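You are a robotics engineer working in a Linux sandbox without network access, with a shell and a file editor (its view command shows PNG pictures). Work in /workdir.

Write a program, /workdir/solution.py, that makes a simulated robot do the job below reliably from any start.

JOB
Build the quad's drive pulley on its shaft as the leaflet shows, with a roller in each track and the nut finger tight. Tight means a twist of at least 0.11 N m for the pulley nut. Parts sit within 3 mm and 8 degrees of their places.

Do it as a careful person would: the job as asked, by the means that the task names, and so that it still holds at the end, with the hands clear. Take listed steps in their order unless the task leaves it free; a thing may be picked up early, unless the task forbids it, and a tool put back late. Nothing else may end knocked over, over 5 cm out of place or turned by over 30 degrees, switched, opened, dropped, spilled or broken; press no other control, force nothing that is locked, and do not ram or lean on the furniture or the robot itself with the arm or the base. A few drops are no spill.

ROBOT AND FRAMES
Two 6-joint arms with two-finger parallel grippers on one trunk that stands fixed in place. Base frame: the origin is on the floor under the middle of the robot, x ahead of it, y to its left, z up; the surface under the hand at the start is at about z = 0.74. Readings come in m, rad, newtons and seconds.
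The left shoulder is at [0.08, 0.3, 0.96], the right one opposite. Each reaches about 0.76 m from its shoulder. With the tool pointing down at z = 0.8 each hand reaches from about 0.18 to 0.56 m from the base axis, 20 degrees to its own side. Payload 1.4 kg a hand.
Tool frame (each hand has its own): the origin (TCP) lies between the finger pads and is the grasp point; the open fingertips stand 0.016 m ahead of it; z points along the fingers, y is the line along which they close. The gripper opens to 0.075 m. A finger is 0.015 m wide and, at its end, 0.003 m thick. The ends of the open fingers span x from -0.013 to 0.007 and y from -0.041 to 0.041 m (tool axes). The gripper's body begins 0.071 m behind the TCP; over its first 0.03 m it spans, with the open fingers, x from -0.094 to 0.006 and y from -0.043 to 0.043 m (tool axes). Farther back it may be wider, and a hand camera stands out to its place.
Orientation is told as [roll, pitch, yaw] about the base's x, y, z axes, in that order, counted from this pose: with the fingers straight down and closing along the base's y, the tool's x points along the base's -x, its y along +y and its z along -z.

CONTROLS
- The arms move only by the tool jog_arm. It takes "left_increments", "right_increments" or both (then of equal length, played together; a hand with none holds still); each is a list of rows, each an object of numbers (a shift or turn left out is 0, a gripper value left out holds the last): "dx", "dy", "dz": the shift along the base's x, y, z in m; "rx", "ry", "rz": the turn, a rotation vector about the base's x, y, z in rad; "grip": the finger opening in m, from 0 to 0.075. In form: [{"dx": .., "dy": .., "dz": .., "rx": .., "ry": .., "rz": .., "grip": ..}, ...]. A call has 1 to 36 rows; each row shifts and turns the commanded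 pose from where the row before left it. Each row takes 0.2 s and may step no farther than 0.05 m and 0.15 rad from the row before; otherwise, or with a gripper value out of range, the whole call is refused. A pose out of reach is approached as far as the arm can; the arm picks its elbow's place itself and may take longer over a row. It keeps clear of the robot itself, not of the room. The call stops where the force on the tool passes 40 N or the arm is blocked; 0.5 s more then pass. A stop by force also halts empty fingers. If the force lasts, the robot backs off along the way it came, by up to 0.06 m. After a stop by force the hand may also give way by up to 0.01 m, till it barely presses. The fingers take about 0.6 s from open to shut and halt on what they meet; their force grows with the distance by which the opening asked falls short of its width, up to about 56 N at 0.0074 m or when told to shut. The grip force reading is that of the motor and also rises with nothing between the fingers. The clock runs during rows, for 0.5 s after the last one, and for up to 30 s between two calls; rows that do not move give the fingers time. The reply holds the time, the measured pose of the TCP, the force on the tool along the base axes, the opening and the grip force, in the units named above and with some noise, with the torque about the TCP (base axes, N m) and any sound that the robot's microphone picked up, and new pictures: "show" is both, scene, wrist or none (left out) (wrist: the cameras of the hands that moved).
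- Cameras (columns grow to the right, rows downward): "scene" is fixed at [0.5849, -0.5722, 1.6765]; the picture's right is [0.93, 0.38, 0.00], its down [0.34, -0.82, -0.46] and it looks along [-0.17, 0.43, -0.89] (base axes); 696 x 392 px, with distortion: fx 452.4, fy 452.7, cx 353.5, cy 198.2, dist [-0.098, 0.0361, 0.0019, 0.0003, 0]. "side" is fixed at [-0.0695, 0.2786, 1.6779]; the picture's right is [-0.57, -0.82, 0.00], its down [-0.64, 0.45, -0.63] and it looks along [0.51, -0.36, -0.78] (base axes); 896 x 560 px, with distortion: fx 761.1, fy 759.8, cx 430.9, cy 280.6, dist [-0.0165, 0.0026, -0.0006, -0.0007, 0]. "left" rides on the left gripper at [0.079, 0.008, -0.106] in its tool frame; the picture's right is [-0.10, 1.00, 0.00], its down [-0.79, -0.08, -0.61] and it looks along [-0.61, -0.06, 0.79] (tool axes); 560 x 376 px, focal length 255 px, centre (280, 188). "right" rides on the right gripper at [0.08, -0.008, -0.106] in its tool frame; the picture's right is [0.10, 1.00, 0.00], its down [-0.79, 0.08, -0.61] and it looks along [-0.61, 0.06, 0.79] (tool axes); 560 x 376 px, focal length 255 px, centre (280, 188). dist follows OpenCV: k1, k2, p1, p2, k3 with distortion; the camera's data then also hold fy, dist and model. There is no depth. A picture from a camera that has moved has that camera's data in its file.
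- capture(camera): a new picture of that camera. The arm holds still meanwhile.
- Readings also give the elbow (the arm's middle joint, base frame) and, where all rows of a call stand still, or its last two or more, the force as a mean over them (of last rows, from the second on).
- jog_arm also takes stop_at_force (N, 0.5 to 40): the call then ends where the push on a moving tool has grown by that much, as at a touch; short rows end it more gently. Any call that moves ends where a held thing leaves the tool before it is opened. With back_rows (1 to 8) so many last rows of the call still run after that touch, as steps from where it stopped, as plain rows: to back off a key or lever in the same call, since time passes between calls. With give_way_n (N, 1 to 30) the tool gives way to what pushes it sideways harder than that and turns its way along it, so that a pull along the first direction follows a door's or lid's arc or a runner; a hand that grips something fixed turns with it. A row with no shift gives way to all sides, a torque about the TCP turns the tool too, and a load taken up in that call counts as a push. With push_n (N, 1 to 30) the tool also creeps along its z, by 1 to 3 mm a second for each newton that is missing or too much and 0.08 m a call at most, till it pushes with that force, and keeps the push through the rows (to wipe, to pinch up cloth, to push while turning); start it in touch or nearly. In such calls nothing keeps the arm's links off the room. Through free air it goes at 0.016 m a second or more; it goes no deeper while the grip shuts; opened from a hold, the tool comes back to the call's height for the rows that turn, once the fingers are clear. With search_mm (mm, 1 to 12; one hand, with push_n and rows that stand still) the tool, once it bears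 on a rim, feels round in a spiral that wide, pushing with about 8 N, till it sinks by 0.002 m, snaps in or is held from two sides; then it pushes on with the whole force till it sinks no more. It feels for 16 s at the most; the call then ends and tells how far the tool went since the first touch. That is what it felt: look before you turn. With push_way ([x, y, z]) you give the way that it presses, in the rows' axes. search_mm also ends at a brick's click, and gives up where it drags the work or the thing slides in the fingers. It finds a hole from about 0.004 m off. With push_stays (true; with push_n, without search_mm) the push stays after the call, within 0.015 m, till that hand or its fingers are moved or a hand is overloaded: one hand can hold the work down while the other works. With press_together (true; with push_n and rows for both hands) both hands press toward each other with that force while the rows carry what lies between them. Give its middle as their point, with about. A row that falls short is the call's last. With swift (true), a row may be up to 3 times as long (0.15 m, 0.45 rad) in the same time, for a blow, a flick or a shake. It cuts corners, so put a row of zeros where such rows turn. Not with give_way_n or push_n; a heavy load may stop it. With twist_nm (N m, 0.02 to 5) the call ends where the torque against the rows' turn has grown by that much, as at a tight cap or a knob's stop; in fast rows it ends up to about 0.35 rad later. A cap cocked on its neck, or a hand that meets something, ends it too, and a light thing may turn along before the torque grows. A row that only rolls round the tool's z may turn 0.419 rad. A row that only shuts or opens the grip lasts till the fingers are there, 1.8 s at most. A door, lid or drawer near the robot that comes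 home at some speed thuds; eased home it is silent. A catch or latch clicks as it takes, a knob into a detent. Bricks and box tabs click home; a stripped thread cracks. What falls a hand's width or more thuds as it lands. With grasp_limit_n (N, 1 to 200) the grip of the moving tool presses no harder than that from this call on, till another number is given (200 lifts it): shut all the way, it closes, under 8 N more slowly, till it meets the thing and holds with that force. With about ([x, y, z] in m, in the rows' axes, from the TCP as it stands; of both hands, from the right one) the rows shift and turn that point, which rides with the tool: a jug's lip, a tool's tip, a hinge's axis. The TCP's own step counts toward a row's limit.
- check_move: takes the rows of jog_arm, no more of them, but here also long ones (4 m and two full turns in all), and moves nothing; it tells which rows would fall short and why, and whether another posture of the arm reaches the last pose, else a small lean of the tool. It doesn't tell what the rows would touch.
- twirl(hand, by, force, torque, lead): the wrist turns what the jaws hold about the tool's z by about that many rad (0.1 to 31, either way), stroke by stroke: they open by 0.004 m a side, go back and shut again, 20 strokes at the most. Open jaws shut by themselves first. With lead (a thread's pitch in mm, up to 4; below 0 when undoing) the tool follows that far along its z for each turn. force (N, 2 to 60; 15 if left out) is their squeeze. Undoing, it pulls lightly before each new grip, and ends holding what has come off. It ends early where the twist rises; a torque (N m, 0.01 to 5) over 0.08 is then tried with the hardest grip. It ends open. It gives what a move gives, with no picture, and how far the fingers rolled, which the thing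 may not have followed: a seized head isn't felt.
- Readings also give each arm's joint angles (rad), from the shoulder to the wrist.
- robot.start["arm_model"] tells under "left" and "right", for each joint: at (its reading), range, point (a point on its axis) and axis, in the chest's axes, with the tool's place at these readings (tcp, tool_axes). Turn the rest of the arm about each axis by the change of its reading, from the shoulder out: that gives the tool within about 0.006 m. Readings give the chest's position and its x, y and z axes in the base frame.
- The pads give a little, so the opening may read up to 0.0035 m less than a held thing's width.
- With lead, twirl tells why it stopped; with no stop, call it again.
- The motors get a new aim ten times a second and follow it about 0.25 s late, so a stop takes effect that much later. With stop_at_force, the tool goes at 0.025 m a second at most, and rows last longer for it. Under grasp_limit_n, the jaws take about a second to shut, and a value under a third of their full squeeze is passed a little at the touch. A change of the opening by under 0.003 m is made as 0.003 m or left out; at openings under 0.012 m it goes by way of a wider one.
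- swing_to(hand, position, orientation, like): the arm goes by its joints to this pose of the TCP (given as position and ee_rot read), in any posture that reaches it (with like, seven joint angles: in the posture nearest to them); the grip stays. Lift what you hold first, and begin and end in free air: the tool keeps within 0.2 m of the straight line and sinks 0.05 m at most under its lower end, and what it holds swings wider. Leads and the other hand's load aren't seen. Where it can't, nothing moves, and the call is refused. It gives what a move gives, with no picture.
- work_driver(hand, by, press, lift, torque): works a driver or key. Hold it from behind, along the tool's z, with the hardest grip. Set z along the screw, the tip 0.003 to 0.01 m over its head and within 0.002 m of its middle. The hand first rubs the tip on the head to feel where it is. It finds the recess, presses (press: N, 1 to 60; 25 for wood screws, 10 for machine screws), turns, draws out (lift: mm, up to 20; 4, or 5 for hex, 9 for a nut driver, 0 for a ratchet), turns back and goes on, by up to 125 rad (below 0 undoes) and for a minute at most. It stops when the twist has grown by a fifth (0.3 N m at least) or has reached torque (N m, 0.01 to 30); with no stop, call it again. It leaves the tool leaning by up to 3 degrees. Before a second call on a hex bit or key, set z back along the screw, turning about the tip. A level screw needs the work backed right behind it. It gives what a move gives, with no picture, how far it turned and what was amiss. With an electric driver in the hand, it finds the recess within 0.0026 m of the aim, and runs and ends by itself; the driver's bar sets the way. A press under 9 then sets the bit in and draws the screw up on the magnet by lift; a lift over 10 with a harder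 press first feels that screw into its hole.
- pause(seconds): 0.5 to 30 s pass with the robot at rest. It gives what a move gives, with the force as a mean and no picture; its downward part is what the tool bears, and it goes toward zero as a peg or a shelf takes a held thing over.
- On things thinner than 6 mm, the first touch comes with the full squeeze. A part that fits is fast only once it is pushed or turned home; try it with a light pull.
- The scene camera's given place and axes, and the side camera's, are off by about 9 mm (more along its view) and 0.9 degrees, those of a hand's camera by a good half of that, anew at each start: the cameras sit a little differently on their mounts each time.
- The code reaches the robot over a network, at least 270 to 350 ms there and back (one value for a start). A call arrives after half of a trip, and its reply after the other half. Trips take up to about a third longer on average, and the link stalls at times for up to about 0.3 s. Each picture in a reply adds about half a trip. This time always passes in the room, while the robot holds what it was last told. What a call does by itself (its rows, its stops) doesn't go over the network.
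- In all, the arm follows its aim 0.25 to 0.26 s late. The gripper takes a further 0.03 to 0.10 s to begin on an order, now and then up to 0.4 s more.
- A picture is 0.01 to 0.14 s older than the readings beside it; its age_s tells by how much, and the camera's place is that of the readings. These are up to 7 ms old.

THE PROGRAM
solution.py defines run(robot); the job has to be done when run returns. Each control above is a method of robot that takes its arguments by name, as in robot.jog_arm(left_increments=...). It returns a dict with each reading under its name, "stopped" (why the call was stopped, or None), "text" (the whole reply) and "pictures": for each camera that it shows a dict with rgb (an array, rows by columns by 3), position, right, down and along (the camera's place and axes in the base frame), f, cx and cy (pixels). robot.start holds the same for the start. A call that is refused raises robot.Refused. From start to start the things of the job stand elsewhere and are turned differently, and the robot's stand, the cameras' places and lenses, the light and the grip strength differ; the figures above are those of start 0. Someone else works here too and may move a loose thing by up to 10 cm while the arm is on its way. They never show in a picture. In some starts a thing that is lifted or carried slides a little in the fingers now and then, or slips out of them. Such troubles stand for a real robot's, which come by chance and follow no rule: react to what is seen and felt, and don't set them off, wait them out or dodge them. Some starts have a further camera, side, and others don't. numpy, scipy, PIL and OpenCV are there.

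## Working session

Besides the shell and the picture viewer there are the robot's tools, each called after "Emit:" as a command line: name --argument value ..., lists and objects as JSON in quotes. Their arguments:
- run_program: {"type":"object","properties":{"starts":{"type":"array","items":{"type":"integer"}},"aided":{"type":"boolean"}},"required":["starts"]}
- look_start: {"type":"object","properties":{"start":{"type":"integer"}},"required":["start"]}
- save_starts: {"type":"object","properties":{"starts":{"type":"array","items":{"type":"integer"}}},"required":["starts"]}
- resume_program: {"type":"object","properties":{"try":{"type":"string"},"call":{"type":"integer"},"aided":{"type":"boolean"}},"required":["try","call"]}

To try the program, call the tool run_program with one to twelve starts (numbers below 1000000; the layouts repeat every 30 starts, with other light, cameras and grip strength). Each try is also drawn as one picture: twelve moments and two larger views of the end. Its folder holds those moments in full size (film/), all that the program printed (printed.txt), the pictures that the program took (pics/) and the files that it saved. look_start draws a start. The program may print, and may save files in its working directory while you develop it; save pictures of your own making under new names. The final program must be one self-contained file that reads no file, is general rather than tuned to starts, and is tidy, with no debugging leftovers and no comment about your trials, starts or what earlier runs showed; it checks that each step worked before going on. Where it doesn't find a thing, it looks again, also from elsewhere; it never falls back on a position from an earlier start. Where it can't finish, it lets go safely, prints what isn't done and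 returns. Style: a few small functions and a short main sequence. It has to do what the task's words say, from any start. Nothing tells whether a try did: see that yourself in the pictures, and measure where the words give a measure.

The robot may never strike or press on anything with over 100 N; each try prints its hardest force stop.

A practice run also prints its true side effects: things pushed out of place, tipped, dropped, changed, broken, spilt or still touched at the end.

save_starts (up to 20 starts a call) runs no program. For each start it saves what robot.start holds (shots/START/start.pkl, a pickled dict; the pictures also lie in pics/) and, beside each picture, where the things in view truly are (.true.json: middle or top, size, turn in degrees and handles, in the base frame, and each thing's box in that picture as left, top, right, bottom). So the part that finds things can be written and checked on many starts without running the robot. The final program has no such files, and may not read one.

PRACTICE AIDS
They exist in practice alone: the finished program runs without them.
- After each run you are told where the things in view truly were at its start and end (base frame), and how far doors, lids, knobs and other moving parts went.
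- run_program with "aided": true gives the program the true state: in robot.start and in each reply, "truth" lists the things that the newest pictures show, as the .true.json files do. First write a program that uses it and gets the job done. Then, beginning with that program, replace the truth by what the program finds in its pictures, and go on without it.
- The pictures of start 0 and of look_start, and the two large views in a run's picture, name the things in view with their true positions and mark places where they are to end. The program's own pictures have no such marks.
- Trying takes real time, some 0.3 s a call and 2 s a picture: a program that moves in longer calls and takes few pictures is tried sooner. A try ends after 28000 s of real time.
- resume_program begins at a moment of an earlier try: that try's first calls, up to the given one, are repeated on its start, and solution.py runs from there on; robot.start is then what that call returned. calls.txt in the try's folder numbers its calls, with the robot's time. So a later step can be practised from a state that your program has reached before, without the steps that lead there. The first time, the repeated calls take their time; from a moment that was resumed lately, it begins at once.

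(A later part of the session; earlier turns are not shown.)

```bash
cd /workdir && cat dev/kin.py dev/base.py dev/vis1.py dev/sheet.py
```

```text
import numpy as np, math
from scipy.spatial.transform import Rotation as Rot
DOWN=np.diag([-1.,1.,-1.])
def rv(v): return Rot.from_rotvec(v).as_matrix()
def rpy(r): return Rot.from_euler('xyz',r).as_matrix()@DOWN
def torpy(R): return Rot.from_matrix(R@DOWN.T).as_euler('xyz')
def rlog(R): return Rot.from_matrix(R).as_rotvec()
J=[0,1,3,4,5,6]
class Kin:
    def __init__(s,start,side):
        m=start['arm_model'][side]; C=np.array(start['chest axes']).T; c=np.array(start['chest position'])
        s.at=np.array(m['at'])[J]; s.lim=np.array(m['range'])[J]
        s.pt=np.array(m['point'])[J]@C.T+c; s.ax=np.array(m['axis'])[J]@C.T; s.ax/=np.linalg.norm(s.ax,axis=1)[:,None]
        s.tcp=C@np.array(m['tcp'])+c; s.R=Rot.from_matrix(C@np.array(m['tool_axes']).T).as_matrix()
    def fk(s,q):
        R=np.eye(3); t=np.zeros(3); P=[];A=[]
        for i in range(6):
            p=R@s.pt[i]+t; a=R@s.ax[i]; P.append(p);A.append(a)
            D=rv(a*(q[i]-s.at[i])); R=D@R; t=D@(t-p)+p
        return R@s.tcp+t,R@s.R,np.array(P),np.array(A)
    def ik(s,p,R,q=None,margin=0.03,n=60):
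        q=s.at.copy() if q is None else np.array(q)
        for _ in range(n):
            p0,R0,P,A=s.fk(q)
            e=np.r_[p-p0,0.2*rlog(R@R0.T)]
            if np.linalg.norm(e)<1e-4: break
            Jm=np.vstack([np.cross(A,p0-P).T,0.2*A.T])
            d=np.linalg.solve(Jm.T@Jm+1e-4*np.eye(6),Jm.T@e); d*=min(1,0.4/abs(d).max())
            q=np.clip(q+d,s.lim[:,0]+margin,s.lim[:,1]-margin)
        return q,np.linalg.norm(e)
def tool(yaw,tilt): return rv([0,0,yaw])@rv([0,-tilt,0])@DOWN
import pickle, cv2
class Arm:
    def __init__(s,robot,side):
        s.r=robot; s.side=side; s.k=Kin(robot.start,side); s.read(robot.start); s.cp=s.p.copy(); s.cR=s.R.copy()
    def read(s,rep):
        s.rep=rep; s.p=np.array(rep[s.side+'_position']); s.R=rpy(rep[s.side+'_ee_rot']); s.q=np.array(rep[s.side+'_joint angles'])[J]
        s.F=np.array(rep[s.side+'_contact_force']); s.gap=rep[s.side+'_finger_gap']; s.T=np.array(rep[s.side+'_ft_torque'])
    def jog(s,rows,**kw):
        rep=s.r.jog_arm(**{s.side+'_increments':rows},**kw); s.read(rep)
        if rep['stopped']: print('STOP',rep['stopped'])
        return rep
    def go(s,p,R=None,step=0.035,grip=None,hold=0,**kw):
        R=s.cR if R is None else R; p=np.array(p,float)
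        d=p-s.cp; w=rlog(R@s.cR.T); n=max(1,int(np.ceil(max(np.linalg.norm(d)/step,np.linalg.norm(w)/0.12))))
        row=dict(zip(['dx','dy','dz','rx','ry','rz'],map(float,np.r_[d,w]/n)))
        if grip is not None: row['grip']=grip
        s.cp=p; s.cR=R
        return s.jog([row]*n+[{'dx':0.}]*hold,**kw)
    def err(s): return np.round(np.r_[(s.p-s.cp)*1000,np.degrees(rlog(s.R@s.cR.T))],1)
    def azim(s,p): return math.atan2(p[1]-(.3 if s.side=='left' else -.3),p[0]-.06)
    def view(s,tgt,dist,tilt,dyaw=0,px=(0,-50)):
        R=tool(s.azim(tgt)+np.radians(dyaw),np.radians(tilt)); sg=1 if s.side=='right' else -1
        cam=np.array([.08,-.008*sg,-.106]); al=np.array([-.61,.06*sg,.79]); dn=np.array([-.79,.08*sg,-.61])
        d=al+dn*px[1]/255; d/=np.linalg.norm(d)
        return np.array(tgt)-R@(cam+d*dist),R
N=[0]
def save(name,rep):
    N[0]+=1; pickle.dump(rep,open(f'{N[0]:03d}_{name}.pkl','wb'))
def truth(rep,name): return [t for t in rep['truth'] if t['name']==name] if isinstance(rep['truth'],list) else None
def mv(a,p,R=None,**kw):
    a.cp=a.p.copy(); a.cR=a.R.copy(); return a.go(p,R,**kw)
def shot(a,name,tgt,dist,tilt,dyaw=0,px=(0,-60),zmin=0.80,safe=0.88):
    p,Rm=a.view(tgt,dist,tilt,dyaw,px); q,e=a.k.ik(p,Rm,a.q)
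    if e>1e-3 or p[2]<zmin: print(name,'skip',np.round(p,3),e); return
    if np.linalg.norm(p[:2]-a.p[:2])>0.06: mv(a,[*a.p[:2],max(a.p[2],safe)]); mv(a,[*p[:2],max(p[2],safe)],Rm)
    rep=mv(a,p,Rm,hold=2,show='wrist'); save(name,rep); print(name,np.round(p,3),a.err())
def where(rep,name): return np.array([t for t in rep['truth'] if t['name']==name][0]['centre'])
exec(open('/workdir/src/a_geom.py').read()); exec(open('/workdir/src/b_shape.py').read())
import pickle,glob,json,sheet
from types import SimpleNamespace as NS
from kin import rpy
def sample(img,uv):
    m=uv.reshape(-1,uv.shape[-2],2).astype(np.float32); return cv2.remap(img,m[...,0],m[...,1],cv2.INTER_LINEAR).reshape(uv.shape[:-1]+img.shape[2:])
class View:
    def __init__(s,pic,side=None,white=None):
        s.rgb=pic['rgb']; s.T0=pose(pic['position'],Rotation.from_matrix(np.c_[pic['right'],pic['down'],pic['along']]).as_matrix()); s.T=s.T0.copy()
        s.f=pic['f']; s.c=np.array([pic['cx'],pic['cy']])-.5
        im=cv2.GaussianBlur(s.rgb.astype(np.float32),(0,0),.6); im/=np.median(im[:150].reshape(-1,3),0)
        s.img=im@np.float32([[1/3,-1,-.5],[1/3,0,1],[1/3,1,-.5]])
        s.free=cv2.erode(np.ones(im.shape[:2],np.uint8),np.ones((7,7)),borderValue=0)
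        if side:
            import vis0; vis0.mask_fingers(s,side)
    def project(s,P):
        Q=(P-s.T[:3,3])@s.T[:3,:3]; return s.f*Q[...,:2]/np.maximum(Q[...,2:],.01)+s.c
def outline(v,b,bodies):
    sh,T=b; eye=v.T[:3,3]; E=sh.edges(apply(inv(T),eye)); P=apply(T,E[:,:3]); uv=v.project(P)
    t,w=[v.project(P+1e-4*E[:,k:k+3]@T[:3,:3].T)-uv for k in(3,6)]; n=np.c_[-t[:,1],t[:,0]]/(norm(t,axis=1)[:,None]+1e-12); n*=np.where((n*w).sum(1)<0,-1,1)[:,None]
    ok=sample(v.free,uv)>0
    for s2,T2 in bodies:
        if len(s2.hull) and ok.any(): Ti=inv(T2); ok&=~s2.hides(apply(Ti,P),apply(Ti,eye))
    return P,uv,n,ok,E[:,9:]
def search(v,uv,n,K,w):
    s=np.arange(-w-1,w+1.01,.5); prof=sample(v.img,uv[:,None]+s[None,:,None]*n[:,None]); g=prof[:,2:]-prof[:,:-2]; s=s[1:-1]
    e=np.where(K.any(1)[:,None],(g*K[:,None]).sum(2),norm(g*[1,1,1.5],axis=2))
    c=e[:,1:-1]; pk=(c>=e[:,:-2])&(c>=e[:,2:]); sc=pk*np.sqrt(np.clip(c,0,.3))*np.exp(-(s[1:-1]/w)**2*1.5)*(c>.025)
    i=sc.argmax(1)+1; k=np.arange(len(uv)); a,b,c=e[k,i-1],e[k,i],e[k,i+1]
    return s[i]+np.clip(.25*(a-c)/np.minimum(a-2*b+c,-1e-6),-.25,.25),np.clip(b/.08,0,1)*(sc.max(1)>0)
def field(v,blur):
    g=np.stack([cv2.Sobel(v.img,-1,1,0),cv2.Sobel(v.img,-1,0,1)])/8; g/=np.sqrt((g*g).sum((0,3),keepdims=True)+.04**2)
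    return [cv2.GaussianBlur(x,(0,0),blur) for x in g]
def shift(F,uv,n,K,w,st=1.5):
    g=np.arange(-w,w+.1,st); S=np.stack(np.meshgrid(g,g),-1).reshape(-1,2); K=K/(norm(K,axis=1)[:,None]+1e-9)
    sc=sum((sample(F[k],S[:,None]+uv[None])*(K*n[:,k:k+1])).sum((1,2)) for k in(0,1))/len(uv)
    return S[sc.argmax()],sc.max()
def jac(v,P,n,o):
    Q=(P-v.T[:3,3])@v.T[:3,:3]; g=v.f/Q[:,2:]*np.c_[n,-(n*Q[:,:2]).sum(1)/Q[:,2]]@v.T[:3,:3].T
    return np.c_[g,np.cross(P-o,g)]
def draw(v,bodies,sc=3,crop=None):
    im=cv2.resize(np.ascontiguousarray(v.rgb[...,::-1]),None,fx=sc,fy=sc,interpolation=cv2.INTER_CUBIC)
    for b in bodies:
        P,uv,n,ok,K=outline(v,b,bodies)
        for p in uv[ok]: cv2.circle(im,tuple((((p+.5)*sc-.5)*16).astype(int)),18,(0,0,255),-1,cv2.LINE_AA,4)
    return im if crop is None else im[crop[1]*sc:crop[3]*sc,crop[0]*sc:crop[2]*sc]
def bundle(views,make,dims,free,widths,vsig=(.01,.04),dsig=3.):
    """make(d,view) -> list of (shape,pose); fits the views' poses and the dimensions"""
    d0=dict(dims); nv=len(views); n=6*nv+len(free)
    for w in widths:
        H=np.zeros((n,n)); g=np.zeros(n); res=[]
        for i,v in enumerate(views):
            bodies=make(NS(**dims),v); alt=[make(NS(**{**dims,k:dims[k]+.001}),v) for k in free]
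            for j,b in enumerate(bodies):
                P,uv,nn,ok,K=outline(v,b,bodies)
                if ok.sum()<8: continue
                r,wt=search(v,uv[ok],nn[ok],K[ok],w); wt=wt/(1+(r/(.25*w))**2)/.5**2; Jb=jac(v,P[ok],nn[ok],v.T[:3,3]); eye=apply(inv(b[1]),v.T[:3,3])
                cols=[]
                for A in alt:
                    E=A[j][0].edges(eye); cols.append((Jb[:,:3]*(apply(A[j][1],E[:,:3])-P)[ok]).sum(1)/.001 if len(E)==len(P) else 0*r)
                Jm=np.column_stack([-Jb]+cols); ix=np.r_[6*i:6*i+6,6*nv:n]
                H[np.ix_(ix,ix)]+=Jm.T@(wt[:,None]*Jm); g[ix]+=Jm.T@(wt*r); res.append(r[wt>0])
        sig=np.r_[np.tile(np.repeat(vsig,3),nv),[dsig]*len(free)]
        e=np.r_[np.ravel([step_between(v.T,v.T0) for v in views]),[d0[k]-dims[k] for k in free]]
        x=np.linalg.solve(H+np.diag(sig**-2.),g+e/sig**2)
        for i,v in enumerate(views): v.T=nudged(v.T,x[6*i:6*i+6])
        for k,key in enumerate(free): dims[key]+=x[6*nv+k]
    return round(float(np.median(abs(np.concatenate(res)))),3)
def coarse(v,bodies,w=40,spin=None):
    best=None; T=v.T.copy(); F=field(v,1.5)
    for a in np.radians(np.arange(-8,8.1,2)):
        v.T=T@pose(R=rot([0,0,a])) if spin is None else turned(T,spin,UP*a); o=[outline(v,b,bodies) for b in bodies]
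        uv,n,K=[np.vstack([x[k][x[3]] for x in o]) for k in(1,2,4)]; k=max(1,len(uv)//250)
        s,sc=shift(F,uv[::k],n[::k],K[::k],w)
        if best is None or sc>best[0]: best=(sc,s,v.T,uv.mean(0))
    sc,s,T,c=best; a=np.r_[(c-v.c)/v.f,1]; b=np.r_[(c+s-v.c)/v.f,1]; a/=norm(a); b/=norm(b)
    v.T=T@pose(R=rot(np.cross(b,a))); return sc
def show(d): print({k:round(float(v),2) for k,v in d.items()})
G=lambda p:sorted(glob.glob('/workdir/runs/'+p))
import sys,pickle,cv2,numpy as np,glob
def load(f,cam=None):
    if f.endswith('.png'): return cv2.imread(f)
    r=pickle.load(open(f,'rb')); p=r['pictures']; p=p[cam] if cam else list(p.values())[0]
    return np.ascontiguousarray(p['rgb'][...,::-1])
def sheet(ims,cols,out='/workdir/tmp/a.png'):
    h=max(i.shape[0] for i in ims); w=max(i.shape[1] for i in ims)
    ims=[cv2.copyMakeBorder(i,0,h-i.shape[0],0,w-i.shape[1],0) for i in ims]
    ims+= [np.zeros_like(ims[0])]*(-len(ims)%cols)
    cv2.imwrite(out,np.vstack([np.hstack(ims[k:k+cols]) for k in range(0,len(ims),cols)]))
if __name__=='__main__':
    cols=int(sys.argv[1]); sc=float(sys.argv[2]); crop=eval(sys.argv[3]); ims=[]
    for f in sys.argv[4:]:
        im=load(f)
        if crop: im=im[crop[1]:crop[3],crop[0]:crop[2]]
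        im=cv2.resize(im,None,fx=sc,fy=sc,interpolation=cv2.INTER_CUBIC if sc>=1 else cv2.INTER_AREA)
        cv2.putText(im,f.split('/')[-1][:-4],(3,14),0,.5,(0,255,255)); ims.append(im)
    sheet(ims,cols)
```

```bash
cd /workdir && cat dev/dim1.py dev/dim2.py dev/cal1.py dev/cal2.py; sed -n 1,200p dev/vis0.py; cat shots/0/pics/*scene*.true.json | head -150; ls runs/005_start0 runs/006_start12 runs/007_start25
```

```text
from vis0 import *
import sys,json,sheet
def go(name,files,frees,crop,show,upd={},sc=3):
    dims=dict(DIM); dims.update(upd); views=[]; T=flat(0,0,0)
    for f in files:
        r=pickle.load(open(f,'rb')); side=list(r['pictures'])[0]; v=View(r['pictures'][side]); mask_fingers(v,side)
        t=[t for t in r['truth'] if t['name']==name][0]; v.T=inv(true_pose(t))@v.T; v.T0=v.T.copy()
        coarse(v,[(make(dims)[name],T)]); views.append(v)
        best=[]
        for a in np.radians(np.arange(-10,10.1,2)):
            b=(make(dims)[name],flat(0,0,0,a)); P,uv,n,ok=outline(v,b,[b]); best.append((shift(v,uv[ok],n[ok],3,1.)[1],a))
        v.T=flat(0,0,0,-max(best)[1])@v.T; v.T0=v.T.copy()
    bs=[[1e-6]*6]; Ts=[T]
    print(bundle(views,[name],Ts,make,dims,[],bs,[6,6,4,4,4],vsig=(.01,.04)))
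    for free in frees: print(bundle(views,[name],Ts,make,dims,free,bs,[4,4,3,3,3,2,2,2,2],vsig=(.01,.04),dsig=3))
    print({k:round(float(v),2) for k,v in dims.items() if v!=DIM[k]})
    return [draw(views[i],[(make(dims)[name],Ts[0])],sc,crop) for i in show]
if __name__=='__main__':
    G=lambda p:sorted(glob.glob('../runs/'+p))
    a=go('sliding sheave',G('006*/*slid.pkl')+G('005*/*slid.pkl'),['gz gz2 gcr gcz gwo gwi gho ghz gbr gfr gfz gwz gwz1 gy gy2 ribr ribw ribz'.split()],(160,10,400,240),[1,6])
    b=go('ramp plate',G('007*/*ramp.pkl'),['rz rhr rhz rb sx0 sx1 sy ny nx slz1'.split()],(170,10,410,190),[7,10])
    go('finned sheave',G('005*/*fin.pkl'),['fz fhr fhz fb'.split()],None,[])
    sheet.sheet(a+b,2)
from vis1 import *
def slid(d,v=None):
    wall=[line((d.x0,d.y0,d.wz),(d.x1,d.y0,d.wz),7,LIGHT,(0,1,0)),line((d.x0,d.y1,d.wz),(d.x1,d.y1,d.wz),7,LIGHT,(0,-1,0))]
    rib=[line((d.ribr,d.ribw,38),(d.ri,d.ribw,38),4,LIGHT,(0,-1,0)),line((d.ribr,0,38),(d.ribr,d.ribw,38),1,LIGHT,(1,0,0))]
    return [(Shape([ring(55,d.gz,48,GREY),ring(d.ro,38,64,GREY),ring(d.ri,38,64,LIGHT,(1,0)),ring(d.ho,d.hz,28,LIGHT),ring(d.hb,d.hz,28,BRASS),ring(d.ri-.1,d.fz,40,LIGHT),ring(d.ro+.1,d.gz2,40,LIGHT,(1,0)),ring(d.cr,d.cz,24,ANY),
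      spun([mirrored(wall)],range(30,360,60)),spun([mirrored(rib)],(0,120,240))],[(15,0),(55,d.gz-2),(55,d.gz),(d.ro,d.gz2),(d.ro,38),(d.ri,38),(d.ri,d.fz),(d.cr,d.cz),(d.ho,d.cz),(d.ho,d.hz),(12,d.hz)]),np.eye(4))]
dims=dict(x0=17,x1=38,y0=7.5,y1=9.8,wz=23,ribr=38,ri=45,ribw=1.8,gz=11,ro=48,ho=16,hz=35,hb=13.3,fz=25.5,gz2=11,cr=28,cz=12)
views=[]
for f in G('006*/*slid.pkl')+G('005*/*slid.pkl'):
    r=pickle.load(open(f,'rb')); v=View(r['pictures']['left'],'left'); t=[t for t in r['truth'] if t['name']=='sliding sheave'][0]
    v.T=inv(upright(*t['centre'][:2],.74,(t['yaw']+30)*DEG))@v.T; v.T0=v.T.copy(); coarse(v,slid(NS(**dims)),spin=[0,0,0]); views.append(v)
print(bundle(views,slid,dims,[],[6,6,4,4]))
print(bundle(views,slid,dims,[k for k in dims if k[0]!='x'],[5,5,4,4,3,3,3,2,2,2,2])); show(dims)
a=[draw(views[i],slid(NS(**dims)),3,(160,10,400,240)) for i in(1,6)]
def fing(d,v):
    e=[line((d.ax,0,d.az),(d.bx,0,d.bz),4,DARK,(0,1,0)),line((d.bx,0,d.bz),(d.cx,d.cy,-25),16,DARK,(0,1,0)),
       line((d.dx,d.dy,d.dz),(d.ex,d.ey,-2),12,DARK,(0,-1,0)),line((d.ex,d.ey,-2),(d.fx,d.fy,-25),12,DARK,(0,-1,0)),line((d.dx,0.3,d.dz),(d.dx,d.dy-.3,d.dz),3,DARK,(-1,0,-1))]
    E=np.vstack(e); E[:,1]+=v.gap*500+d.g; return [(Shape([mirrored([E])]),np.eye(4))]
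fd=dict(ax=2,az=16,bx=-7,bz=15,cx=-38,cy=0,dx=6,dy=2.5,dz=13,ex=5,ey=7,fx=5,fy=24,g=0)
views=[]
reps=[(pickle.load(open(f'../shots/{i}/start.pkl','rb')),s) for i in range(40) for s in('left','right')]+[(pickle.load(open(f,'rb')),'right') for f in G('007*/*finger.pkl') if '041' not in f]*4
for r,s in reps:
    v=View(r['pictures'][s]); v.gap=r[s+'_finger_gap']; v.T=inv(pose(r[s+'_position'],rpy(r[s+'_ee_rot'])))@v.T; v.T0=v.T.copy()
    b=fing(NS(**fd),v); P,uv,n,ok,K=outline(v,b[0],b); s_,sc=shift(field(v,2),uv,n,K,24); v.T=shifted(v.T,-v.T[:3,:2]@s_*.135/255); views.append(v)
print(bundle(views,fing,fd,[k for k in fd if k!='g'],[10,10,8,8,6,6,4,4,3,3,2,2],vsig=(.004,.008),dsig=5)); show(fd)
D=np.array([step_between(v.T0,v.T) for v in views[:80]])*np.repeat([1000,57.3],3); print(D.mean(0).round(2),D.std(0).round(2))
sheet.sheet(a+[draw(views[i],fing(NS(**fd),views[i]),3,(160,130,400,270)) for i in(3,81)],2)
from vis0 import *
import sys,json,sheet
run=sys.argv[1]; dims=dict(DIM)
fs=sorted(glob.glob(f'../runs/{run}/*_cal*.pkl')); reps=[pickle.load(open(f,'rb')) for f in fs]
tr=json.load(open(f'../shots/{run.split("start")[1]}/pics/000_scene.true.json'))['things']; tr=[t for t in tr if t['name'] in make(dims)]
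ro=np.mean([t['centre'] for t in tr if 'roller' in t['name']],0)
names=['shaft']+[t['name'] for t in tr]; Ts=[flat(ro[0]+.021,ro[1]+.175,.74)]+[true_pose(t) for t in tr]
views=[]
for r in reps:
    side=list(r['pictures'])[0]; v=View(r['pictures'][side]); v.side=side; v.rep=r; mask_fingers(v,side); S=make(dims)
    sc=coarse(v,[(S[k],T) for k,T in zip(names,Ts)]); views.append(v); 
bs=[[.004,.004,1e-5,1e-5,1e-5,.01]]+[[.0003,.0003,1e-5,1e-5,1e-5,.005]]*len(tr)
print(bundle(views,names,Ts,make,dims,['pa','pb','cz','sz','tz','cr'],bs,[12,12,8,8,6,6,4,4,3,3],dsig=5))
print(bundle(views,names,Ts,make,dims,['pa','pb','ph','cz','sz','tz','cr','sr','tr']+sys.argv[2:],bs,[3,3,2,2,2,2,2,2]))
print({k:round(float(v),2) for k,v in dims.items() if v!=DIM[k]},Ts[0][:3,3])
pickle.dump((views,names,Ts,dims),open(f'../tmp/{run}.pkl','wb'))
S=make(dims); sheet.sheet([draw(v,[(S[k],T) for k,T in zip(names,Ts)],2,(100,0,460,260)) for v in views[::8]],2)
from vis0 import *
import sys
from scipy.optimize import least_squares
np.set_printoptions(suppress=True,linewidth=200,precision=2)
for run in sys.argv[1:]:
    views,names,Ts,dims=pickle.load(open(f'../tmp/{run}.pkl','rb')); st=pickle.load(open(f'../shots/{run.split("start")[1]}/start.pkl','rb'))
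    for side in('right','left'):
        k=Kin(st,side); V=[v for v in views if v.side==side]
        def pred(x,v):
            q=np.array(v.rep[side+'_joint angles'])[J]; p,R,P,A=k.fk(q); M=inv(pose(p,R))@v.T0
            p2,R2,_,_=k.fk(q+x[:6]); return pose(p2,R2)@nudge(M,x[6:12])
        f=lambda x:np.r_[np.ravel([diff(v.T,pred(x,v))/np.repeat([.001,.003],3) for v in V]),x/np.r_[[.05]*6,[.004]*3,[.008]*3]]
        x=least_squares(f,np.zeros(12),loss='soft_l1').x; r=np.array([diff(v.T,pred(x,v))*np.repeat([1000,57.3],3) for v in V])
        print(run,side,'joints',x[:6]*57.3,'mount',x[6:9]*1000,x[9:]*57.3,'rms',r.std(0))
import numpy as np, cv2, math, pickle, glob
from kin import *
def pose(p=(0,0,0),R=None):
    T=np.eye(4); T[:3,3]=p
    if R is not None: T[:3,:3]=R
    return T
def flat(x,y,z,yaw=0): return pose((x,y,z),rv([0,0,yaw]))
def apply(T,P): return P@T[:3,:3].T+T[:3,3]
inv=np.linalg.inv
def nudge(T,d): return pose(T[:3,3]+d[:3],rv(d[3:])@T[:3,:3])
def diff(A,B): return np.r_[A[:3,3]-B[:3,3],rlog(A[:3,:3]@B[:3,:3].T)]
class Shape:
    def __init__(s,hull=(),rings=(),tubes=(),lines=(),turns=1,box=None):
        s.box=box
        s.hull=np.array(hull,float).reshape(-1,2)/1000; s.tubes=np.array(tubes,float).reshape(-1,3)/1000
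        P=[];D=[];tag=[]
        for i,(r,z,n) in enumerate(rings):
            a=(np.arange(n)+.5)*2*np.pi/n; P.append(np.c_[r*np.cos(a),r*np.sin(a),z+0*a]); D.append(np.c_[-np.sin(a),np.cos(a),0*a]); tag+=[i]*n
        for k in range(turns):
            R=rv([0,0,2*np.pi*k/turns])
            for i,(a,b,n) in enumerate(lines):
                a,b=R@a,R@b; P.append(a+np.outer((np.arange(n)+.5)/n,b-a)); D.append(np.tile((b-a)/np.linalg.norm(b-a),(n,1))); tag+=[100+i]*n
        s.P=np.vstack(P)/1000; s.D=np.vstack(D); s.tag=np.array(tag+[200+i for i in range(len(s.tubes)) for _ in range(16)])
    def edges(s,eye):
        P=[s.P];D=[s.D]; az=math.atan2(eye[1],eye[0])
        for r,z0,z1 in s.tubes:
            for sg in(-1,1):
                a=az+sg*math.acos(min(1,r/np.hypot(eye[0],eye[1]))); z=z0+(z1-z0)*(np.arange(8)+.5)/8
                P.append(np.c_[r*math.cos(a)+0*z,r*math.sin(a)+0*z,z]); D.append(np.tile([0,0,1.],(8,1)))
        if s.box:
            a,b,h=np.array(s.box)/1000; u=np.linspace(-.96,.96,24)
            for sg in(-1,1):
                P.append(np.c_[sg*a+0*u,b*u,0*u+h*(sg*eye[0]<a)]); D.append(np.tile([0,1.,0],(24,1)))
                P.append(np.c_[a*u,sg*b+0*u,0*u+h*(sg*eye[1]<b)]); D.append(np.tile([1.,0,0],(24,1)))
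        return np.vstack(P),np.vstack(D)
    def hides(s,P,eye):
        d=eye-P; d/=np.linalg.norm(d,axis=1)[:,None]; hit=np.zeros(len(P),bool)
        for (r0,z0),(r1,z1) in zip(s.hull[:-1],s.hull[1:]):
            if abs(z1-z0)<1e-6:
                t=(z0-P[:,2])/d[:,2]; r=np.hypot(*(P[:,:2]+t[:,None]*d[:,:2]).T); hit|=(t>.0015)&(r>min(r0,r1))&(r<max(r0,r1)); continue
            k=(r1-r0)/(z1-z0); r=r0+k*(P[:,2]-z0); g=k*d[:,2]
            a=d[:,0]**2+d[:,1]**2-g*g; b=(P[:,:2]*d[:,:2]).sum(1)-r*g; q=b*b-a*((P[:,:2]**2).sum(1)-r*r)
            for sg in(-1,1):
                t=(-b+sg*np.sqrt(np.maximum(q,0)))/a; z=P[:,2]+t*d[:,2]; hit|=(q>0)&(t>.0015)&(z>min(z0,z1))&(z<max(z0,z1))
        return hit
LENS=[0,0]
class View:
    def __init__(s,pic,wrist=True):
        s.rgb=pic['rgb']; s.T0=pose(pic['position'],Rot.from_matrix(np.c_[pic['right'],pic['down'],pic['along']]).as_matrix()); s.T=s.T0.copy()
        s.f=pic['f']; s.c=np.array([pic['cx'],pic['cy']])-.5
        s.img=cv2.GaussianBlur(s.rgb.astype(np.float32),(0,0),.6); s.img/=np.median(s.img[:150])
        m=s.img.mean(2,keepdims=True); s.img=m+2*(s.img-m)
        g=cv2.Sobel(s.img,-1,1,0)/8+1j*cv2.Sobel(s.img,-1,0,1)/8
        Z=(g*g).sum(2)/((abs(g)**2).sum(2)+.05**2); s.Z=np.dstack([Z.real,Z.imag]).astype(np.float32)
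        s.free=cv2.erode((cv2.GaussianBlur(s.rgb.max(2),(0,0),2)>0).astype(np.uint8),np.ones((7,7)),borderValue=0)
    def project(s,P):
        Q=(P-s.T[:3,3])@s.T[:3,:3]; q=Q[...,:2]/np.maximum(Q[...,2:],.01); return s.f*q*(1+LENS[0]+LENS[1]*np.minimum((q*q).sum(-1,keepdims=True),2))+s.c
def sample(img,uv):
    m=uv.reshape(-1,uv.shape[-2],2).astype(np.float32); return cv2.remap(img,m[...,0],m[...,1],cv2.INTER_LINEAR).reshape(uv.shape[:-1]+img.shape[2:])
def outline(v,b,bodies):
    sh,T=b; eye=v.T[:3,3]; P,D=sh.edges(apply(inv(T),eye)); P=apply(T,P); D=D@T[:3,:3].T
    uv=v.project(P); t=v.project(P+1e-4*D)-uv; L=np.linalg.norm(t,axis=1)+1e-12; n=np.c_[-t[:,1],t[:,0]]/L[:,None]
    ok=sample(v.free,uv)>0
    for s2,T2 in bodies:
        if len(s2.hull) and ok.any(): Ti=inv(T2); ok&=~s2.hides(apply(Ti,P),apply(Ti,eye))
    return P,uv,n,ok
def search(v,uv,n,w):
    s=np.arange(-w-1,w+1.01,.5); prof=sample(v.img,uv[:,None]+s[None,:,None]*n[:,None])
    e=np.linalg.norm(prof[:,2:]-prof[:,:-2],axis=2); s=s[1:-1]
    c=e[:,1:-1]; pk=(c>=e[:,:-2])&(c>=e[:,2:]); sc=pk*np.sqrt(np.minimum(c,.4))*np.exp(-(s[1:-1]/w)**2*1.5)*(c>.035)
    i=sc.argmax(1)+1; k=np.arange(len(uv)); a,b,c=e[k,i-1],e[k,i],e[k,i+1]
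    return s[i]+.25*(a-c)/np.minimum(a-2*b+c,-1e-6),np.minimum(b/.12,1)*(sc.max(1)>0)
def shift(v,uv,n,w,blur):
    Z=cv2.GaussianBlur(v.Z,(0,0),blur); g=np.arange(-w,w+1,1.5); S=np.stack(np.meshgrid(g,g),-1).reshape(-1,2)
    sc=(sample(Z,S[:,None]+uv[None])*np.c_[n[:,0]**2-n[:,1]**2,2*n[:,0]*n[:,1]]).sum((1,2))/len(uv)
    return S[sc.argmax()],sc.max()
def jac(v,P,n,o):
    Q=(P-v.T[:3,3])@v.T[:3,:3]; g=v.f/Q[:,2:]*np.c_[n,-(n*Q[:,:2]).sum(1)/Q[:,2]]@v.T[:3,:3].T
    return np.c_[g,np.cross(P-o,g)]
def draw(v,bodies,sc=3,crop=None):
    im=cv2.resize(np.ascontiguousarray(v.rgb[...,::-1]),None,fx=sc,fy=sc,interpolation=cv2.INTER_CUBIC)
    for b in bodies:
        P,uv,n,ok=outline(v,b,bodies)
        for p,m in zip(uv[ok],n[ok]):
            t=np.array([m[1],-m[0]])*1.5; q=(p+.5)*sc-.5
            cv2.line(im,tuple(((q-t)*16).astype(int)),tuple(((q+t)*16).astype(int)),(0,0,255),2 if sc>2 else 1,cv2.LINE_AA,4)
    return im if crop is None else im[crop[1]*sc:crop[3]*sc,crop[0]*sc:crop[2]*sc]
def bundle(views,names,Ts,make,dims,free,bsig,widths,vsig=(.02,.1),dsig=2.):
    """views' poses, bodies' poses and dimensions together"""
    T0=[T.copy() for T in Ts]; d0=dict(dims); nv,nb=len(views),len(Ts); n=6*(nv+nb)+len(free)
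    for w in widths:
        LENS[:]=dims.get('f',0)/100,dims.get('k1',0)/100; S=make(dims); alt=[make({**dims,k:dims[k]+.01}) for k in free]; H=np.zeros((n,n)); g=np.zeros(n); res=[]
        bodies=[(S[k],T) for k,T in zip(names,Ts)]
        for i,v in enumerate(views):
            for j,b in enumerate(bodies):
                P,uv,nn,ok=outline(v,b,bodies)
                if ok.sum()<8: continue
                r,wt=search(v,uv[ok],nn[ok],w); wt=wt/(1+(r/(.25*w))**2)/.5**2; Jm=np.zeros((ok.sum(),n))
                Jm[:,6*i:6*i+6]=-jac(v,P[ok],nn[ok],v.T[:3,3]); Jb=jac(v,P[ok],nn[ok],b[1][:3,3]); Jm[:,6*(nv+j):6*(nv+j)+6]=Jb
                eye=apply(inv(b[1]),v.T[:3,3])
                for k,A in enumerate(alt): Jm[:,6*(nv+nb)+k]=(Jb[:,:3]*(apply(b[1],A[names[j]].edges(eye)[0])-P)[ok]).sum(1)/.01
                q=uv[ok]-v.c
                if 'f' in free: Jm[:,6*(nv+nb)+free.index('f')]=(q*nn[ok]).sum(1)/100
                if 'k1' in free: Jm[:,6*(nv+nb)+free.index('k1')]=(q*nn[ok]).sum(1)/100*(q*q).sum(1)/v.f**2
                H+=Jm.T@(wt[:,None]*Jm); g+=Jm.T@(wt*r); res.append(r[wt>0])
        sig=np.r_[np.tile(np.repeat(vsig,3),nv),np.ravel(bsig),[dsig]*len(free)]
        e=np.r_[np.ravel([diff(v.T0,v.T) for v in views]),np.ravel([diff(a,b) for a,b in zip(T0,Ts)]),[d0[k]-dims[k] for k in free]]
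        x=np.linalg.solve(H+np.diag(sig**-2.),g+e/sig**2)
        for i,v in enumerate(views): v.T=nudge(v.T,x[6*i:6*i+6])
        for j in range(nb): Ts[j]=nudge(Ts[j],x[6*(nv+j):6*(nv+j)+6])
        for k,key in enumerate(free): dims[key]+=x[6*(nv+nb)+k]
    return np.median(abs(np.concatenate(res)))
def coarse(v,bodies,w=40):
    best=None; T=v.T.copy()
    for roll in np.radians([-6,-4,-2,0,2,4,6]):
        v.T=T@pose(R=rv([0,0,roll])); o=[outline(v,b,bodies) for b in bodies]
        uv=np.vstack([x[1][x[3]] for x in o]); n=np.vstack([x[2][x[3]] for x in o]); k=max(1,len(uv)//250)
        s,sc=shift(v,uv[::k],n[::k],w,2.)
        if best is None or sc>best[0]: best=(sc,s,v.T,uv.mean(0))
    sc,s,T,c=best; a=np.r_[(c-v.c)/v.f,1]; b=np.r_[(c+s-v.c)/v.f,1]; a/=np.linalg.norm(a); b/=np.linalg.norm(b)
    v.T=T@pose(R=rv(np.cross(b,a))); return sc
def mask_fingers(v,side):
    m=np.array([[0,376],[60,300],[130,250],[190,178],[212,146],[224,150],[214,262],[338,285],[338,160],[356,156],[385,195],[470,260],[560,376]])
    if side=='left': m=np.c_[560-m[:,0],m[:,1]]
    k=np.zeros_like(v.free); cv2.fillPoly(k,[m],1); v.free[cv2.dilate(k,np.ones((13,13)))>0]=0
DIM=dict(f=0,k1=0,pa=62,pb=76,ph=6,ba=55,bb=55,cr=14.5,cz=21,sr=7,sz=102,tr=5.8,tz=122,
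 fr=55,fz=8.8,fhr=14.6,fhz=20.8,ftop=30,fb=7.3, slr=12,slz=40,slb=7.5,
 gr=55,gz=11,gz2=11,gwo=50,gwi=47,gtop=38,gho=15.3,ghi=12.5,ghz=35,gbr=12.9,gy=7.6,gy2=9.8,gx0=17,gx1=40,gwz=23.5,gwz1=23.5,ribr=39,ribw=1.8,ribz=38,gfr=46.5,gfz=26,gcr=27,gcz=13,
 rr=44,rz=2.7,rhr=12.9,rhz=17,rtop=25,rb=7.3,sx0=35.2,sx1=43.5,sy=9.6,ny=2.5,nx=38.3,slz1=8.3, ro=9,rl=7,ri=6.5)
def make(d):
    from types import SimpleNamespace as NS
    d=NS(**d); A=np.array; S={}
    L=[]
    for sx,sy in((1,1),(-1,-1)):
        L+=[(A([sx*d.pa,-d.pb,d.ph]),A([sx*d.pa,d.pb,d.ph]),24),(A([-d.pa,sy*d.pb,d.ph]),A([d.pa,sy*d.pb,d.ph]),24)]
    S['shaft']=Shape([(d.cr,d.ph),(d.cr,d.cz),(d.sr,d.cz),(d.sr,d.sz),(d.tr,d.sz),(d.tr,d.tz),(0,d.tz)],[(d.cr,d.ph,24),(d.cr,d.cz,24),(d.sr,d.sz,16),(d.tr,d.tz,16)],[(d.cr,d.ph,d.cz),(d.sr,d.cz,d.sz),(d.tr,d.sz,d.tz)],box=(d.pa,d.pb,d.ph))
    S['finned sheave']=Shape([(0,0),(d.fr,d.fz),(d.fhr,d.fhz),(d.fhr,d.ftop),(d.fb,d.ftop)],[(d.fr,d.fz,72),(d.fhr,d.fhz,32),(d.fhr,d.ftop,32),(d.fb,d.ftop,24)])
    S['pulley sleeve']=Shape([(d.slr,0),(d.slr,d.slz),(d.slb,d.slz)],[(d.slr,0,24),(d.slr,d.slz,24),(d.slb,d.slz,24)],[(d.slr,0,d.slz)])
    L=[(A([d.ribr,s*d.ribw,d.ribz]),A([d.gwi,s*d.ribw,d.ribz]),4) for s in(1,-1)]+[(A([d.ribr,-d.ribw,d.ribz]),A([d.ribr,d.ribw,d.ribz]),2)]
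    for a in(.5236,-.5236):
        R=rv([0,0,a]); L+=[(R@[d.gx0,s*y,d.gwz],R@[d.gx1,s*y,d.gwz1],6) for s in(1,-1) for y in(d.gy,d.gy2)]
    S['sliding sheave']=Shape([(0,0),(d.gr,d.gz),(d.gwo,d.gz+1),(d.gwo,d.gtop),(d.gwi,d.gtop),(d.gwi,d.gfz),(d.gcr,d.gcz),(d.gho,d.gcz),(d.gho,d.ghz),(d.ghi,d.ghz)],[(d.gr,d.gz,60),(d.gwo,d.gtop,72),(d.gwi,d.gtop,72),(d.gho,d.ghz,32),(d.gbr,d.ghz,32),(d.gfr,d.gfz,48),(d.gcr,d.gcz,32),(d.gwo,d.gz2,48)],[],L,3)
    z=d.slz1; L=[(A([d.sx0,-d.sy,z]),A([d.sx0,d.sy,z]),6),(A([d.nx,-d.ny,z]),A([d.nx,d.ny,z]),3)]
    for s in(1,-1): L+=[(A([d.sx0,s*d.sy,z]),A([d.sx1,s*d.sy,z]),4),(A([d.nx,s*d.ny,z]),A([d.sx1,s*d.ny,z]),3),(A([d.sx1,s*d.ny,z]),A([d.sx1,s*d.sy,z]),2)]
    S['ramp plate']=Shape([(d.rr,d.rz),(d.rhr,d.rhz),(d.rhr,d.rtop),(d.rb,d.rtop)],[(d.rr,d.rz,72),(d.rhr,d.rhz,24),(d.rhr,d.rtop,32),(d.rb,d.rtop,24)],[],L,3)
    S['roller weight']=Shape([(0,-d.rl),(d.ro,-d.rl),(d.ro,d.rl),(0,d.rl)],[(d.ro,-d.rl,20),(d.ro,d.rl,20)],[(d.ro,-d.rl,d.rl)])
    return S
def true_pose(t):
    if t['name']=='roller weight': return pose(t['centre'],rv([np.pi/2,0,0]))
    return flat(*t["centre"][:2],.74,np.radians(t["yaw"]+30))
{"time_s": 0.0, "things": [{"name": "finned sheave", "centre": [0.262, -0.067, 0.755], "size": [0.11, 0.11, 0.03], "yaw": 99.0, "tilt": 0, "foot_top_z": [0.74, 0.77], "box": [287, 141, 333, 181]}, {"name": "pulley sleeve", "centre": [0.431, 0.247, 0.76], "size": [0.024, 0.024, 0.04], "yaw": -31.0, "tilt": 0, "foot_top_z": [0.74, 0.78], "box": [414, 74, 425, 92]}, {"name": "sliding sheave", "centre": [0.494, 0.05, 0.759], "size": [0.11, 0.11, 0.038], "yaw": 72.0, "tilt": 0, "foot_top_z": [0.74, 0.778], "box": [396, 128, 442, 171]}, {"name": "roller weight", "centre": [0.405, -0.231, 0.757], "size": [0.018, 0.018, 0.014], "yaw": 0.0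, "tilt": 90, "foot_top_z": [0.747, 0.767], "box": [334, 234, 344, 244]}, {"name": "roller weight", "centre": [0.405, -0.275, 0.757], "size": [0.018, 0.018, 0.014], "yaw": 0.0, "tilt": 90, "foot_top_z": [0.747, 0.767], "box": [326, 252, 336, 262]}, {"name": "roller weight", "centre": [0.405, -0.319, 0.757], "size": [0.018, 0.018, 0.014], "yaw": 0.0, "tilt": 90, "foot_top_z": [0.747, 0.767], "box": [318, 271, 328, 280]}, {"name": "roller weight", "centre": [0.449, -0.231, 0.757], "size": [0.018, 0.018, 0.014], "yaw": 0.0, "tilt": 90, "foot_top_z": [0.747, 0.767], "box": [354, 241, 363, 251]}, {"name": "roller weight", "centre": [0.449, -0.275, 0.757], "size": [0.018, 0.018, 0.014], "yaw": 0.0, "tilt": 90, "foot_top_z": [0.747, 0.767], "box": [346, 259, 355, 269]}, {"name": "roller weight", "centre": [0.449, -0.319, 0.757], "size": [0.018, 0.018, 0.014], "yaw": 0.0, "tilt": 90, "foot_top_z": [0.747, 0.767], "box": [337, 279, 347, 288]}, {"name": "ramp plate", "centre": [0.591, -0.316, 0.752], "size": [0.088, 0.088, 0.025], "yaw": 152.0, "tilt": 0, "foot_top_z": [0.74, 0.765], "box": [386, 288, 429, 331]}, {"name": "pulley washer", "centre": [0.418, -0.397, 0.758], "size": [0.028, 0.028, 0.004], "yaw": -90.0, "tilt": 0, "foot_top_z": [0.756, 0.76], "box": [306, 305, 320, 319]}, {"name": "pulley nut", "centre": [0.418, -0.453, 0.761], "size": [0.019, 0.022, 0.01], "yaw": -90.0, "tilt": 0, "foot_top_z": [0.756, 0.766], "box": [295, 333, 307, 345]}]}runs/005_start0:
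001_fin.pkl
002_fin.pkl
003_fin.pkl
004_shaft.pkl
005_shaft.pkl
006_roll.pkl
007_roll.pkl
008_nut.pkl
009_ramp.pkl
010_sleeve.pkl
011_sleeve.pkl
012_slid.pkl
calls.txt
film
film.png
pics
printed.txt
solution.py

runs/006_start12:
001_slid.pkl
002_slid.pkl
003_slid.pkl
004_slid.pkl
005_slid.pkl
006_slid.pkl
007_slid.pkl
008_slid.pkl
009_leaf.pkl
010_leaf.pkl
011_nut.pkl
012_nut.pkl
013_nut.pkl
014_nut.pkl
015_nut.pkl
016_nut.pkl
017_nut.pkl
calls.txt
film
film.png
pics
printed.txt
solution.py

runs/007_start25:
001_calright.pkl
002_calright.pkl
003_calright.pkl
004_calright.pkl
005_calright.pkl
006_calright.pkl
007_calright.pkl
008_calright.pkl
009_calright.pkl
010_calright.pkl
011_calright.pkl
012_calright.pkl
013_calright.pkl
014_calright.pkl
015_calright.pkl
016_calright.pkl
017_calleft.pkl
018_calleft.pkl
019_calleft.pkl
020_calleft.pkl
021_calleft.pkl
022_calleft.pkl
023_calleft.pkl
024_calleft.pkl
025_calleft.pkl
026_calleft.pkl
027_calleft.pkl
028_calleft.pkl
029_calleft.pkl
030_calleft.pkl
031_calleft.pkl
032_calleft.pkl
033_ramp.pkl
034_ramp.pkl
035_ramp.pkl
036_ramp.pkl
037_ramp.pkl
038_ramp.pkl
039_finger.pkl
040_finger.pkl
041_finger.pkl
042_finger.pkl
calls.txt
film
film.png
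pics
printed.txt
solution.py
```

View /workdir/start0/pics/000_side.png

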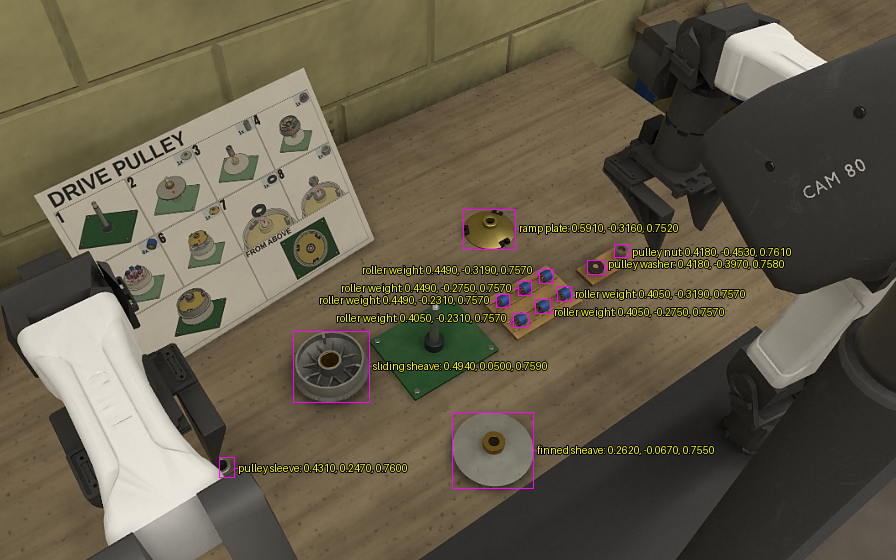

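View /workdir/start0/pics/000_scene.png

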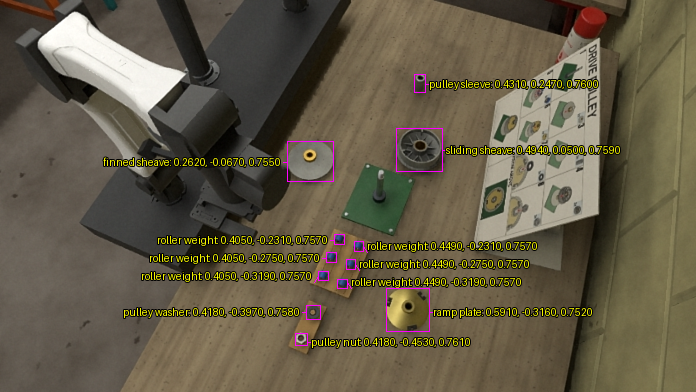

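```bash
cd /workdir/dev && python sheet.py 3 1 None ../runs/005_start0/0*.pkl
```

```text
(no output)
```

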